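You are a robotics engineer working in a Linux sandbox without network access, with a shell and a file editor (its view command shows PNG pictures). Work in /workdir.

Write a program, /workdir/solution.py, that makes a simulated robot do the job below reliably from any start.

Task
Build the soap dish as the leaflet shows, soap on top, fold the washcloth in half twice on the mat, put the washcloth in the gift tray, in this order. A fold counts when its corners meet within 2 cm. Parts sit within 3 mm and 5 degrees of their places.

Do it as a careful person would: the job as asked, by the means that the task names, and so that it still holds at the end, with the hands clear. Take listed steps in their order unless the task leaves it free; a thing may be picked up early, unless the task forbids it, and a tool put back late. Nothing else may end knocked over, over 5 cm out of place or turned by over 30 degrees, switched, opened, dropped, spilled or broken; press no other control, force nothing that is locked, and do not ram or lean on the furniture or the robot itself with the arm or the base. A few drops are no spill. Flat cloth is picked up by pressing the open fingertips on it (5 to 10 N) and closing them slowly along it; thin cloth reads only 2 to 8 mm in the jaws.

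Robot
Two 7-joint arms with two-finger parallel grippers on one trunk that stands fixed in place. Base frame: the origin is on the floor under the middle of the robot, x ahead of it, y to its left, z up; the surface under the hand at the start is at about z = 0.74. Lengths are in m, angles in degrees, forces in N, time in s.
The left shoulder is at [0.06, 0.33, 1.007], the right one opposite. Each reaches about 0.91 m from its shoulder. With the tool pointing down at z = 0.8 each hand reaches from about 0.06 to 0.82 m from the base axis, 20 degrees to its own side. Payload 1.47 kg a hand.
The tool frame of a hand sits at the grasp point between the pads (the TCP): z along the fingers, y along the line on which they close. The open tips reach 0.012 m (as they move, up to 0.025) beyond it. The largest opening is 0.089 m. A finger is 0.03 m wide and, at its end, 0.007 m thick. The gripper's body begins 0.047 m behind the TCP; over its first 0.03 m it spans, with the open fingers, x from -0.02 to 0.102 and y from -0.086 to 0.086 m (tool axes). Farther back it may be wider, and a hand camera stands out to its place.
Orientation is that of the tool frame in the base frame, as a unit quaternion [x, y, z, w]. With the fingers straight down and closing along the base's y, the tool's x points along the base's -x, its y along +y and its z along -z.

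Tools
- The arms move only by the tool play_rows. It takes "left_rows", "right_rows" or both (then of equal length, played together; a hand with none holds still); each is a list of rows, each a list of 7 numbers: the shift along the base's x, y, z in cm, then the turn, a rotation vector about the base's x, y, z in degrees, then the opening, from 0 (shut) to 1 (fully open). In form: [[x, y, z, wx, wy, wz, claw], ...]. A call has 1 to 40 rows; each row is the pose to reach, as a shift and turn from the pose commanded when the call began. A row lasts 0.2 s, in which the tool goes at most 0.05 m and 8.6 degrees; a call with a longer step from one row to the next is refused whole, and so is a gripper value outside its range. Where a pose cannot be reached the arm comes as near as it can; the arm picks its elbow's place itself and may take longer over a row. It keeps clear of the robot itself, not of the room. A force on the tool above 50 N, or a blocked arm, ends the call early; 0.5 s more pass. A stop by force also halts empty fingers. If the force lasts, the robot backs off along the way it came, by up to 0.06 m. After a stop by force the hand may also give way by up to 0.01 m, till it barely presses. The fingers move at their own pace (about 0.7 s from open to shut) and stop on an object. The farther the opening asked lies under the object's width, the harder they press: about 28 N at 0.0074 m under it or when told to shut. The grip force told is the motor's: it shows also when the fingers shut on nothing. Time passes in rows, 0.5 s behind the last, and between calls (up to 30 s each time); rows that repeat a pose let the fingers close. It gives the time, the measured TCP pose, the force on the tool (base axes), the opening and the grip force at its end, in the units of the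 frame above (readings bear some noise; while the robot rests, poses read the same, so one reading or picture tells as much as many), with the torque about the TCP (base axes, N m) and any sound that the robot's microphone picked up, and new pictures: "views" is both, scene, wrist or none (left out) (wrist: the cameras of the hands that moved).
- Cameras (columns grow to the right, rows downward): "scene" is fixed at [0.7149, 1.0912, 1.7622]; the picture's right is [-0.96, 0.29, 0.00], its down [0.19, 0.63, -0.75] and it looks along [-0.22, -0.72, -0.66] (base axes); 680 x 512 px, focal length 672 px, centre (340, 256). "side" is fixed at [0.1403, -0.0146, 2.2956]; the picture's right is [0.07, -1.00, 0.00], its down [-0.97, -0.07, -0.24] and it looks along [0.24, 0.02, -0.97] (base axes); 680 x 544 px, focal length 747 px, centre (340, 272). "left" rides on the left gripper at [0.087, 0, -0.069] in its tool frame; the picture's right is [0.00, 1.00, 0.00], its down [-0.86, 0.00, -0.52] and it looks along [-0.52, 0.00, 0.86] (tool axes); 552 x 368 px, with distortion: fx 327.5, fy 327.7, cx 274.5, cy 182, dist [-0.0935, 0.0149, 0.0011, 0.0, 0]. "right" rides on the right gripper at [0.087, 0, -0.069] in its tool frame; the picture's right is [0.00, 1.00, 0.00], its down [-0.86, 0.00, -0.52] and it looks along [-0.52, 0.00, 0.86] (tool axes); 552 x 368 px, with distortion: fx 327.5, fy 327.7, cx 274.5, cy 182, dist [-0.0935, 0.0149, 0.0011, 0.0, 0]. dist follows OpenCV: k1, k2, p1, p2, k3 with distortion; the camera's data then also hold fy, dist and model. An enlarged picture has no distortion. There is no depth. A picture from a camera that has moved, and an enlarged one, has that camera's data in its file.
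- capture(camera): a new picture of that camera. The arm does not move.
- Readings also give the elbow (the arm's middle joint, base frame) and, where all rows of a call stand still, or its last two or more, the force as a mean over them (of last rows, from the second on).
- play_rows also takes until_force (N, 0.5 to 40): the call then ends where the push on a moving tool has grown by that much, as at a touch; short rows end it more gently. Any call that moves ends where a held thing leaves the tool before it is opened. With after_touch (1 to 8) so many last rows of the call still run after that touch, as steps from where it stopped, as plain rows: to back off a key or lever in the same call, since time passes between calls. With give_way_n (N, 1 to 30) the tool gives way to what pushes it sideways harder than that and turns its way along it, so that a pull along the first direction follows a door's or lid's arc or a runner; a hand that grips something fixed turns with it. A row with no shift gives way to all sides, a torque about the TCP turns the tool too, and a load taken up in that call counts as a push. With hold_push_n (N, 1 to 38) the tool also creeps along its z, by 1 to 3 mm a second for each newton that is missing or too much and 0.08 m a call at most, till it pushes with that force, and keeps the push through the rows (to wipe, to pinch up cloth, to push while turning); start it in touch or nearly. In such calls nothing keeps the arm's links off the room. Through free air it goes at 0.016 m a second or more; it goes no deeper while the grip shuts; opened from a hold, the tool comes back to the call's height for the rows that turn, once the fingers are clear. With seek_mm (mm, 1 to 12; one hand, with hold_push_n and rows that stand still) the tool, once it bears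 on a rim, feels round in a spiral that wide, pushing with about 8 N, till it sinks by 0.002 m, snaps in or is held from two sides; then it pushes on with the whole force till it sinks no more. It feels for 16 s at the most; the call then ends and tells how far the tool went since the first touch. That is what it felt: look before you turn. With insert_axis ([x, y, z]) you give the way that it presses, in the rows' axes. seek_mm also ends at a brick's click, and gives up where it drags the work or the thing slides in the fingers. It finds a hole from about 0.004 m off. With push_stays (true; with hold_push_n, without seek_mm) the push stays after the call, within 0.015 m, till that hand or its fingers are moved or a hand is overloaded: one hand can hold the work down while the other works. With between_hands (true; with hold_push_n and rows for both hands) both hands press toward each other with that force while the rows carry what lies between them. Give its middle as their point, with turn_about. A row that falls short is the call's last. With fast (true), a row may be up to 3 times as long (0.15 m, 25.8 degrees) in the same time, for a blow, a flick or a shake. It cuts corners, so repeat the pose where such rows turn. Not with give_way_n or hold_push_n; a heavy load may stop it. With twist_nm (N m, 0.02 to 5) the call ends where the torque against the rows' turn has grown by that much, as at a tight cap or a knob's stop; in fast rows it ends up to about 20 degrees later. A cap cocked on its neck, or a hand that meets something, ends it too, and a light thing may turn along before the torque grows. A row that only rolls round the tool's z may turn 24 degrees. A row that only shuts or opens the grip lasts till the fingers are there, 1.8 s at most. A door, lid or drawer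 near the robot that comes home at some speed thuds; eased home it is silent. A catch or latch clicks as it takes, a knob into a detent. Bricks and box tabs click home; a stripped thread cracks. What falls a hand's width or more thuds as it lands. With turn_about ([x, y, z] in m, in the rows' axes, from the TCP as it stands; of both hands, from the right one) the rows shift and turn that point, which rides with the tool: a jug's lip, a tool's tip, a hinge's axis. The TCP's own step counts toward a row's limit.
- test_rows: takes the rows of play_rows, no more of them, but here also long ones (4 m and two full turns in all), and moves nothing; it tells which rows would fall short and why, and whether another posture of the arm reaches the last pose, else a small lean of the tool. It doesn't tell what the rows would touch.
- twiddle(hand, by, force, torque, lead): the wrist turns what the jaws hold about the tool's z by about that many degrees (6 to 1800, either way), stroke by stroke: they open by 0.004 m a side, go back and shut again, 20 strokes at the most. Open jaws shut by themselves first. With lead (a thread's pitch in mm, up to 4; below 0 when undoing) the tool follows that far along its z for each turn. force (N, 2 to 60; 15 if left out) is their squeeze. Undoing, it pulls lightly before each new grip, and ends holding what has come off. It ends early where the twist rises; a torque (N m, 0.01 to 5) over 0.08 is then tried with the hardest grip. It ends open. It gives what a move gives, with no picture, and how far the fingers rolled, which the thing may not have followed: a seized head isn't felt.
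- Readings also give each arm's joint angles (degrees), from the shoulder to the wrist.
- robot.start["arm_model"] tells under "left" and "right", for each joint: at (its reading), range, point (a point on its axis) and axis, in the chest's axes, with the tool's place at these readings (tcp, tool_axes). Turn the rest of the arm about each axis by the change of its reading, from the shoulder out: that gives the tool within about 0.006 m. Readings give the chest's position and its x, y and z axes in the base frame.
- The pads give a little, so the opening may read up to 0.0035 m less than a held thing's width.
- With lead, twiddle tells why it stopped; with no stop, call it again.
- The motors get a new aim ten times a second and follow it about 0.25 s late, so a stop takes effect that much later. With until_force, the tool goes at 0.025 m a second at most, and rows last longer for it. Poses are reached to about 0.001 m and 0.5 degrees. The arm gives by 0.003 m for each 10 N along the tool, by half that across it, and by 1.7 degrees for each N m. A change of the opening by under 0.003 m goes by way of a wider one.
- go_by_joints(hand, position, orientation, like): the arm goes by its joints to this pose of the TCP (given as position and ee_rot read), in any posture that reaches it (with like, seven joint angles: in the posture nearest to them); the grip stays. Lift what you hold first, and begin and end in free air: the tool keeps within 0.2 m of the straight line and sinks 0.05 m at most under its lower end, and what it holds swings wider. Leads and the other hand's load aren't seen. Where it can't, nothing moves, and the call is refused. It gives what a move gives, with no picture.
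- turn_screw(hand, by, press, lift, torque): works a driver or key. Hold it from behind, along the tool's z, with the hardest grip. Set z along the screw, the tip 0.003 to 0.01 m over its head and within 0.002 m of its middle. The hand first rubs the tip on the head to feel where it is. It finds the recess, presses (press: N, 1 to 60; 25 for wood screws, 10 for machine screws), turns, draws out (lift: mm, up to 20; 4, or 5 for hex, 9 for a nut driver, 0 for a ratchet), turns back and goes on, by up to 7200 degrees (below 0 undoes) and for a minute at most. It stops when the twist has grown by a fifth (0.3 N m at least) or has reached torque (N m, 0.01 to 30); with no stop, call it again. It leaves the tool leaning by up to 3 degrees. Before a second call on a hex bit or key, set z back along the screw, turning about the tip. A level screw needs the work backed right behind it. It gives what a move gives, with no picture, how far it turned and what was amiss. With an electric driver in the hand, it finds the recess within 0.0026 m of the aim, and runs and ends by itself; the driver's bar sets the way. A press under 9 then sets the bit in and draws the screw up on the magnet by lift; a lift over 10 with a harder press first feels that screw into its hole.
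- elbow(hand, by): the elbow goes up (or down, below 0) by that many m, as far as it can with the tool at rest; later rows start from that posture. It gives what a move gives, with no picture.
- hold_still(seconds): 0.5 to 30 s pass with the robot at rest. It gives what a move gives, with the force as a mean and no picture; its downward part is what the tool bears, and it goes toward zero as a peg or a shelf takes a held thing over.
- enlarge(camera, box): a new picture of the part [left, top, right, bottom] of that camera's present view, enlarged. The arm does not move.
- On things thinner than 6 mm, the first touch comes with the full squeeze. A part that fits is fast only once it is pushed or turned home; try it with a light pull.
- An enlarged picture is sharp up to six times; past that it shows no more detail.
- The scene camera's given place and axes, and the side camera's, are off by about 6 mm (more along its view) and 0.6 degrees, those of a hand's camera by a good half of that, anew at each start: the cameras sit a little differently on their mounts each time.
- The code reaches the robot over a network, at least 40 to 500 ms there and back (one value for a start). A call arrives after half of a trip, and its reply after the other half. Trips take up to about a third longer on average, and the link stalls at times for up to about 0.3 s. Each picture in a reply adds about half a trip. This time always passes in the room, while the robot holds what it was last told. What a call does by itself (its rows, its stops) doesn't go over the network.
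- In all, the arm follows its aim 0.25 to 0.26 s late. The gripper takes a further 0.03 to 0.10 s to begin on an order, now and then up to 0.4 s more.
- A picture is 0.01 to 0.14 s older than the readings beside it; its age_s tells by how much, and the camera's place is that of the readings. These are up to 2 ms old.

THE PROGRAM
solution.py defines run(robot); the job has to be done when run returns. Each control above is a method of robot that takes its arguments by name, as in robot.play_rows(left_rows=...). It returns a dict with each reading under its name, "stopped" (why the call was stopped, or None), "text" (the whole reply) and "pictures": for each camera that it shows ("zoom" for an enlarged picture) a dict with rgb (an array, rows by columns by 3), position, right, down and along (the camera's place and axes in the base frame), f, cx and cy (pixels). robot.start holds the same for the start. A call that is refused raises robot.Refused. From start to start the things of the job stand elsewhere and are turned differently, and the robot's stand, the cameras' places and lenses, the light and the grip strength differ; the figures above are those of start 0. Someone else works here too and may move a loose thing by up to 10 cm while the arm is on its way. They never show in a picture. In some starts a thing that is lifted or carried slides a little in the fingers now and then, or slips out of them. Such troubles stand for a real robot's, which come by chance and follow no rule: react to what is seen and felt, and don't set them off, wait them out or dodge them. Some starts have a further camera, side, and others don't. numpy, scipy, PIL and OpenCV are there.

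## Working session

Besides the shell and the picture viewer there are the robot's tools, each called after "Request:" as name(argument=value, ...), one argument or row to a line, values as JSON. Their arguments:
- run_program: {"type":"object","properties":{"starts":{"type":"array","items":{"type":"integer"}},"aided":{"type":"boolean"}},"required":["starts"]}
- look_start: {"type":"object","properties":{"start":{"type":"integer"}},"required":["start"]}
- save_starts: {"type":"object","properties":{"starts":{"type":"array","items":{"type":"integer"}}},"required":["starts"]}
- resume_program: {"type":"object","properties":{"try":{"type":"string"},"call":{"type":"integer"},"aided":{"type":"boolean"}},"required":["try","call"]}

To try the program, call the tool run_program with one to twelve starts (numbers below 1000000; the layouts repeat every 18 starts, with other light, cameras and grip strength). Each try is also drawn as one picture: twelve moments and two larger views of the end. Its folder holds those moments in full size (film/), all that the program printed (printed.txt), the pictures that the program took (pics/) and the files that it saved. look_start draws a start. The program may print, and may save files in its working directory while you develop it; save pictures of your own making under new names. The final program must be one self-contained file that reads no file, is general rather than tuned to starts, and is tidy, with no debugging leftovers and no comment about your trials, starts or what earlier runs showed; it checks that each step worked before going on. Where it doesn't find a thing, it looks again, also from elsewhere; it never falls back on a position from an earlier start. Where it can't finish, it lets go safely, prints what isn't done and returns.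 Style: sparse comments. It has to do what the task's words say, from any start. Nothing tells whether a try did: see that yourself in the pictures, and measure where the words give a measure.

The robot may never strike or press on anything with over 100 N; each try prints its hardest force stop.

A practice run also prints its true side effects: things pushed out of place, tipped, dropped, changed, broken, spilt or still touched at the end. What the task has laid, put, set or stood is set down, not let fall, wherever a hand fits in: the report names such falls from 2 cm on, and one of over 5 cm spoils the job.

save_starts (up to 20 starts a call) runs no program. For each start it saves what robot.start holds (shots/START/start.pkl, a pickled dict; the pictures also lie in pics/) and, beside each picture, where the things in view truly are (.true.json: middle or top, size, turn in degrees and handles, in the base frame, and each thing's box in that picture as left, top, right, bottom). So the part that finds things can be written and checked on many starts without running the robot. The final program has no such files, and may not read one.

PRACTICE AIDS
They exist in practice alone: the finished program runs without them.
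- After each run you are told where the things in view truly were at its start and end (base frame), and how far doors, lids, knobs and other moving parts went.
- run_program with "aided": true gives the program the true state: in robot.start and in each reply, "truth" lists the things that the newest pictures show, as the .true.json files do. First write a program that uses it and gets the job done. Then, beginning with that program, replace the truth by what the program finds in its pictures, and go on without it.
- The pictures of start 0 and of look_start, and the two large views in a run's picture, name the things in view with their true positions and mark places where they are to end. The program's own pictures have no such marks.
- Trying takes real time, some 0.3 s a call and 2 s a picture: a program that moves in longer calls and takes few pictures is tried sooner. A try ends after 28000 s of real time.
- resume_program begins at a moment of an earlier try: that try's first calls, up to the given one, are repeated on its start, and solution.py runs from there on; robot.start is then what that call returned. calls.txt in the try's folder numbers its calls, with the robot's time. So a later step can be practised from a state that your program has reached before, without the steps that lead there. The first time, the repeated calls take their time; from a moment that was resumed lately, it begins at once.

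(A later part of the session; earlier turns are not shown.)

```bash
cd /workdir && ls && ls src exp w && wc -l src/*
```

```text
build.py
exp
pics
runs
shots
solution.py
src
start0
w
exp:
c1.py
c2.py
c3.py
c4.py
c5.py
common.py
d1.py
dev.py
e1.py
e10.py
e11.py
e12.py
e13.py
e2.py
e3.py
e4.py
e5.py
e6.py
e7.py
e8.py
e9.py

src:
00_head.py
10_motion.py
20_camera.py
25_fitting.py
30_finding.py
35_outline.py
40_workplace.py
50_dish.py
55_cloth_grips.py
58_unfold.py
60_cloth.py

w:
60_old.py
a.png
b.png
e.py
ed.py
lib.py
mont.py
pics.py
queue.txt
rect.py
results.txt
show.sh
summ.py
t1.py
t10.py
t11.py
t12.py
t13.py
t14.py
t15.py
t16.py
t17.py
t18.py
t19.py
t2.py
t20.py
t21.py
t22.py
t23.py
t3.py
t4.py
t5.py
t6.py
t7.py
t8.py
t9.py
variants.txt
    53 src/00_head.py
   186 src/10_motion.py
   126 src/20_camera.py
   161 src/25_fitting.py
   169 src/30_finding.py
    87 src/35_outline.py
   156 src/40_workplace.py
   511 src/50_dish.py
   198 src/55_cloth_grips.py
   112 src/58_unfold.py
   197 src/60_cloth.py
  1956 total
```

```bash
cd /workdir && cat src/00_head.py src/10_motion.py src/20_camera.py
```

```text
"""Builds the slatted soap dish, folds the washcloth twice on the mat and lays it in the gift tray."""
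import itertools
import math
from dataclasses import dataclass, replace

import cv2
import numpy as np
from scipy import ndimage, optimize
from scipy.spatial.transform import Rotation

HANDS = ("left", "right")
SIDE = {"left": 1, "right": -1}
SHOULDER = {"left": np.array([0.06, 0.33, 1.007]), "right": np.array([0.06, -0.33, 1.007])}
MAX_OPEN = 0.089
TOOL_DOWN = Rotation.from_quat([0, 1, 0, 0])
UP = np.array([0.0, 0.0, 1.0])


class Failed(Exception):
    pass


class OutOfPlace(Failed):
    """The cloth has to be spread out anew."""


def unit(v):
    v = np.asarray(v, float)
    return v / (np.linalg.norm(v) + 1e-12)


def dist(a, b):
    return float(np.linalg.norm(np.asarray(a)[:2] - np.asarray(b)[:2]))


def heading(deg):
    return np.array([math.cos(math.radians(deg)), math.sin(math.radians(deg))])


def bearing(v):
    return math.degrees(math.atan2(v[1], v[0]))


def wrap(deg, period=360):
    return (deg + period / 2) % period - period / 2


def perp(v):
    return np.array([-v[1], v[0]])


def at(xy, z):
    return np.array([xy[0], xy[1], z], float)
# ---------------------------------------------------------------- motion

def tip_length(width):
    """How far the fingertips reach beyond the TCP at this opening."""
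    return math.sqrt(0.055 ** 2 - (width / 2 - 0.0082) ** 2) - 0.030


@dataclass
class Pose:
    """A TCP pose. At yaw 0 the camera is on the robot's side; lean tips the fingers that way, in degrees."""
    p: np.ndarray
    yaw: float
    lean: tuple = (0.0, 0.0)
    width: float = None

    @property
    def rot(self):
        swing = Rotation.from_rotvec([self.lean[1], -self.lean[0], 0], degrees=True)
        return swing * Rotation.from_euler("z", self.yaw, degrees=True) * TOOL_DOWN

    @property
    def axes(self):
        return self.rot.as_matrix()

    def shifted(self, d, **changes):
        return replace(self, p=self.p + np.asarray(d, float), **changes)

    def raised(self, dz, **changes):
        return self.shifted(UP * dz, **changes)

    def level(self, z, **changes):
        return replace(self, p=at(self.p, z), **changes)

    @staticmethod
    def of(p, rot):
        z = rot.apply(UP)
        lean = unit(z[:2]) * math.degrees(math.acos(np.clip(-z[2], -1, 1)))
        swing = Rotation.from_rotvec([lean[1], -lean[0], 0], degrees=True)
        return Pose(np.array(p, float), bearing(-(swing.inv() * rot).apply([1, 0, 0])), tuple(lean))


def azimuth(hand, p):
    return bearing(np.asarray(p)[:2] - SHOULDER[hand][:2])


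def wrist_turn(hand, pose):
    """0 to 360; the last joint's stops lie near both ends."""
    return (pose.yaw - azimuth(hand, pose.p)) % 360


def stretch(hand, pose):
    """Distance from shoulder to wrist; the arm is straight at 0.649."""
    z = pose.axes[:, 2]
    flange = pose.p - 0.247 * z - SHOULDER[hand]
    return float(np.linalg.norm(flange - 0.076 * unit(flange - z * (flange @ z))))


def within_reach(hand, pose, toward=None, most=40):
    """The pose leaned outward (or along toward) just enough to be reached, with its fingertips in place."""
    out = unit(pose.p[:2] - SHOULDER[hand][:2])
    if toward is not None:
        out = unit(toward) * np.sign(np.dot(toward, out))
    tip = pose.p + 0.025 * pose.axes[:, 2]
    for angle in range(0, most + 1, 2):
        leaned = replace(pose, lean=tuple(np.add(pose.lean, out * angle)))
        leaned.p = tip - 0.025 * leaned.axes[:, 2]
        if stretch(hand, leaned) < 0.634:
            return leaned
    return None


class Arms:
    def __init__(self, robot):
        self.robot = robot
        self.last = robot.start
        self.width = {h: min(self.opening(h), MAX_OPEN) for h in HANDS}
        self.aim = {h: self.pose(h) for h in HANDS}

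    def call(self, name, **args):
        reply = getattr(self.robot, name)(**args)
        if "left_position" in reply:
            self.last = reply
        return reply

    def pose(self, hand):
        pose = Pose.of(self.last[hand + "_position"], Rotation.from_quat(self.last[hand + "_ee_rot"]))
        return replace(pose, width=self.width[hand])

    def opening(self, hand):
        return self.last[hand + "_grip_width"]

    def force(self, hand):
        return np.array(self.last.get(hand + "_mean force", self.last[hand + "_force"]))

    def _unwound(self, hand, poses):
        """The present aim and the given poses, with yaws that do not turn over the last joint's stops."""
        now = replace(self.aim[hand], width=self.width[hand])
        turn = 180 + SIDE[hand] * self.last[hand + "_joint angles"][6]
        offset = wrap(turn - wrist_turn(hand, now))
        path = [replace(now, yaw=turn - offset + azimuth(hand, now.p))]
        for pose in poses:
            step = wrap(pose.yaw - path[-1].yaw)
            turn = path[-1].yaw + step - azimuth(hand, pose.p) + offset
            if abs(step) > 25 and not 8 < turn < 352:
                step -= 360 * np.sign(turn - 180)
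            path.append(replace(pose, yaw=path[-1].yaw + step,
                                width=path[-1].width if pose.width is None else pose.width))
        return path

    def _steps(self, paths, step, turn):
        """Cuts the paths into rows; hands that move together pass their waypoints together."""
        paths = {h: self._unwound(h, poses) for h, poses in paths.items()}
        out = {h: [] for h in paths}
        for i in range(1, len(next(iter(paths.values())))):
            n = 1
            for path in paths.values():
                a, b = path[i - 1], path[i]
                angle = abs(b.yaw - a.yaw) + dist(a.lean, b.lean)
                n = max(n, math.ceil(np.linalg.norm(b.p - a.p) / step), math.ceil(angle / turn))
            for h, path in paths.items():
                a, b = path[i - 1], path[i]
                for t in np.arange(1, n + 1) / n:
                    out[h].append(Pose(a.p + t * (b.p - a.p), a.yaw + t * (b.yaw - a.yaw),
                                       tuple(np.add(a.lean, t * np.subtract(b.lean, a.lean))),
                                       a.width + t * (b.width - a.width)))
        return out

    def _rows(self, hand, poses):
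        now = self.aim[hand]
        back = now.rot.inv()
        return [[*map(float, (q.p - now.p) * 100), *map(float, (q.rot * back).as_rotvec(degrees=True)),
                 float(np.clip(q.width / MAX_OPEN, 0, 1))] for q in poses]

    def play(self, steps, **options):
        count = len(next(iter(steps.values())))
        for part in np.array_split(np.arange(count), math.ceil(count / 40)):
            rows = {h + "_rows": self._rows(h, [poses[i] for i in part]) for h, poses in steps.items()}
            reply = self.call("play_rows", **rows, **options)
            for h, poses in steps.items():
                self.aim[h] = poses[part[-1]]
                self.width[h] = self.aim[h].width
                if reply["stopped"] or "hold_push_n" in options or not self.arrived(h):
                    self.aim[h] = self.pose(h)
            if reply["stopped"]:
                break
        return reply

    def arrived(self, hand, goal=None, within=0.009):
        now, goal = self.pose(hand), goal or self.aim[hand]
        return np.linalg.norm(now.p - goal.p) < within and (now.rot * goal.rot.inv()).magnitude() < 6 * within

    def raise_elbow(self, hand):
        """Brings the elbow back up where it has swung to one side, sooner if that is outward."""
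        pose = self.pose(hand)
        line = unit(pose.p - 0.247 * pose.axes[:, 2] - SHOULDER[hand])
        elbow, up = (unit(v - line * (v @ line)) for v in (self.last[hand + "_elbow"] - SHOULDER[hand], UP))
        outward = -SIDE[hand] * math.degrees(math.atan2(np.cross(up, elbow) @ line, elbow @ up))
        if not -25 < outward < 14:
            self.call("elbow", hand=hand, by=0.15)
            note("elbow", hand, outward, self.last[hand + "_joint angles"])  # DEV

    def move(self, hand, *poses, **options):
        return self.move_all({hand: poses}, **options)

    def move_all(self, paths, step=0.04, turn=7.5, **options):
        return self.play(self._steps(paths, step, turn), **options)

    def can_follow(self, paths):
        steps = self._steps(paths, 0.15, 45)
        text = self.call("test_rows", **{h + "_rows": self._rows(h, q) for h, q in steps.items()})["text"]
        return "fall short" not in text

    def grip(self, widths, rows=1, **options):
        return self.move_all({h: [replace(self.aim[h], width=w)] * rows for h, w in widths.items()}, **options)

    def settle(self, hand, goal, within=0.0004, tries=4):
        """Takes out the arm's play by small steps."""
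        for _ in range(tries):
            now = self.pose(hand)
            if np.linalg.norm((goal.p - now.p) * [1, 1, 0.4]) < within and (goal.rot * now.rot.inv()).magnitude() < within * 15:
                break
            self.close_in(hand, goal)

    def close_in(self, hand, goal, **options):
        now, aim = self.pose(hand), self.aim[hand]
        return self.move(hand, Pose.of(aim.p + 0.85 * (goal.p - now.p), goal.rot * now.rot.inv() * aim.rot), **options)
# ---------------------------------------------------------------- pictures

CAMERA_AT = np.array([0.087, 0.0, -0.069])
CAMERA_TILT = 31.2


class View:
    """A picture with its camera; mount is the correction (shift, turn) to the camera's stated place."""

    def __init__(self, picture, mount, cast, width):
        self.rgb = np.ascontiguousarray(picture["rgb"])
        self.stated = np.array(picture["position"], float), Rotation.from_matrix(
            np.array([picture["right"], picture["down"], picture["along"]], float).T).as_matrix()
        self.k = np.array([[picture["f"], 0, picture["cx"]], [0, picture.get("fy", picture["f"]), picture["cy"]], [0, 0, 1]])
        self.dist = np.array(picture.get("dist", np.zeros(5)), float)
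        self.log = cv2.GaussianBlur(np.log(self.rgb.astype(np.float32) + 25), (0, 0), 0.6)
        self.remount(mount)
        self.clear = np.ones(self.rgb.shape[:2], np.uint8)
        self._mask_fingers(width)
        smooth = cv2.GaussianBlur(self.rgb.astype(np.float32), (0, 0), 0.7)
        red, yellow = np.moveaxis(chroma(smooth) - cast, -1, 0)
        self.warm = ramp(red + yellow, 0.1, 0.24) * ramp(red, -0.1, -0.04) * ramp(smooth[..., 0], 30, 50)
        self.green = ramp(yellow - red, 0.14, 0.28) * ramp(-red, 0.07, 0.14) * ramp(smooth[..., 1], 15, 30)
        self.bright = ramp(smooth[..., 1], 115, 165)

    def remount(self, mount):
        origin, axes = self.stated
        self.origin = origin + axes @ mount[:3]
        self.axes = axes @ Rotation.from_rotvec(mount[3:]).as_matrix()

    def _mask_fingers(self, width):
        turn = Rotation.from_euler("y", -CAMERA_TILT, degrees=True).apply([[0, 1, 0], [-1, 0, 0], [0, 0, 1]])
        for side in (-1, 1):
            for near, far, thick in ((tip_length(width) + 0.002, -0.018, 0.012), (-0.018, -0.04, 0.03)):
                box = np.array(list(itertools.product((-0.018, 0.018), side * (width / 2 + np.array([-0.003, thick])), (near, far))))
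                px = self._pixels((box - CAMERA_AT) @ turn.T)
                cv2.fillConvexPoly(self.clear, cv2.convexHull(px.astype(np.int32)), 0)

    def _pixels(self, q):
        depth = np.maximum(q[..., 2], 1e-3)
        x, y = np.clip(q[..., 0] / depth, -2, 2), np.clip(q[..., 1] / depth, -2, 2)
        k1, k2, p1, p2, k3 = self.dist
        r = x * x + y * y
        s = 1 + r * (k1 + r * (k2 + r * k3))
        u = x * s + 2 * p1 * x * y + p2 * (r + 2 * x * x)
        v = y * s + p1 * (r + 2 * y * y) + 2 * p2 * x * y
        return np.stack([self.k[0, 0] * u + self.k[0, 2], self.k[1, 1] * v + self.k[1, 2]], -1) - 0.5

    def project(self, points):
        return self._pixels((np.asarray(points, float) - self.origin) @ self.axes)

    def on_plane(self, pixels, z):
        flat = cv2.undistortPoints(np.reshape(pixels, (-1, 1, 2)) + 0.5, self.k, self.dist)[:, 0]
        rays = np.c_[flat, np.ones(len(flat))] @ self.axes.T
        return self.origin + rays * ((z - self.origin[2]) / rays[:, 2:])

    def sample(self, image, pixels):
        px = np.asarray(pixels, np.float32)
        return cv2.remap(image, px[..., 0], px[..., 1], cv2.INTER_LINEAR, borderValue=0)

    def sees(self, points, margin=3):
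        u, v = np.moveaxis(np.rint(self.project(points)).astype(int), -1, 0)
        rows, cols = self.clear.shape
        inside = (u >= margin) & (u < cols - margin) & (v >= margin) & (v < rows - margin)
        return inside & (self.clear[np.clip(v, 0, rows - 1), np.clip(u, 0, cols - 1)] > 0)


class Plan:
    """A view drawn on a level plane; columns run along x, rows along y."""

    def __init__(self, view, centre, half, z, cell=0.001):
        self.view, self.cell, self.z = view, cell, z
        half = np.broadcast_to(half, 2)
        self.corner = np.asarray(centre)[:2] - half
        x, y = np.meshgrid(*(self.corner[i] + cell * np.arange(int(2 * half[i] / cell)) for i in range(2)))
        self.points = np.stack([x, y, np.full_like(x, z)], -1)
        self.pixels = view.project(self.points)
        self.seen = view.sees(self.points)
        self.warm, self.green, bright = (self.sample(image) for image in (view.warm, view.green, view.bright))
        grey = np.maximum(self.seen - self.warm - self.green, 0)
        self.pale, self.dark = grey * bright, grey * (1 - bright)

    def sample(self, image):
        return self.view.sample(np.float32(image), self.pixels) * self.seen

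    def xy(self, cells):
        return self.corner + np.asarray(cells, float) * self.cell

    def cells(self, xy):
        return (np.asarray(xy)[..., :2] - self.corner) / self.cell


def chroma(rgb):
    """Logs of red over green and of green over blue."""
    log = np.log(rgb.astype(np.float32) + 2)
    return log[..., :2] - log[..., 1:]


def cast_of(rgb):
    """The chroma that this camera gives to grey."""
    rgb = cv2.blur(rgb, (5, 5))[::3, ::3].reshape(-1, 3)
    tints, cast = chroma(rgb[(rgb.max(1) < 250) & (rgb[:, 1] > 50)]), np.array([0, 0.03])
    for radius in (0.2, 0.12, 0.09, 0.09):
        near = tints[np.linalg.norm(tints - cast, axis=1) < radius]
        cast = np.median(near, 0) if len(near) else cast
    return cast


def ramp(x, low, high):
    return np.clip((x - low) / (high - low), 0, 1).astype(np.float32)


def viewing_pose(hand, target, height, turn=180, aside=(0, 0)):
    """A pose whose camera looks down on the target, as steeply as the arm's reach allows."""
    az = azimuth(hand, target)
    for back in np.arange(0, 0.4, 0.02):
        eye = at(np.asarray(target)[:2] + aside - back * heading(az), target[2] + height)
        sight = unit(target - eye)
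        up = at(-heading(az + turn), 0)
        up = unit(up - sight * (up @ sight))
        axes = Rotation.from_matrix(np.array([up, np.cross(sight, up), sight]).T) * Rotation.from_euler(
            "y", CAMERA_TILT - 8, degrees=True)
        pose = Pose.of(eye - axes.apply(CAMERA_AT), axes)
        if stretch(hand, pose) < 0.62:
            break
    return pose
```

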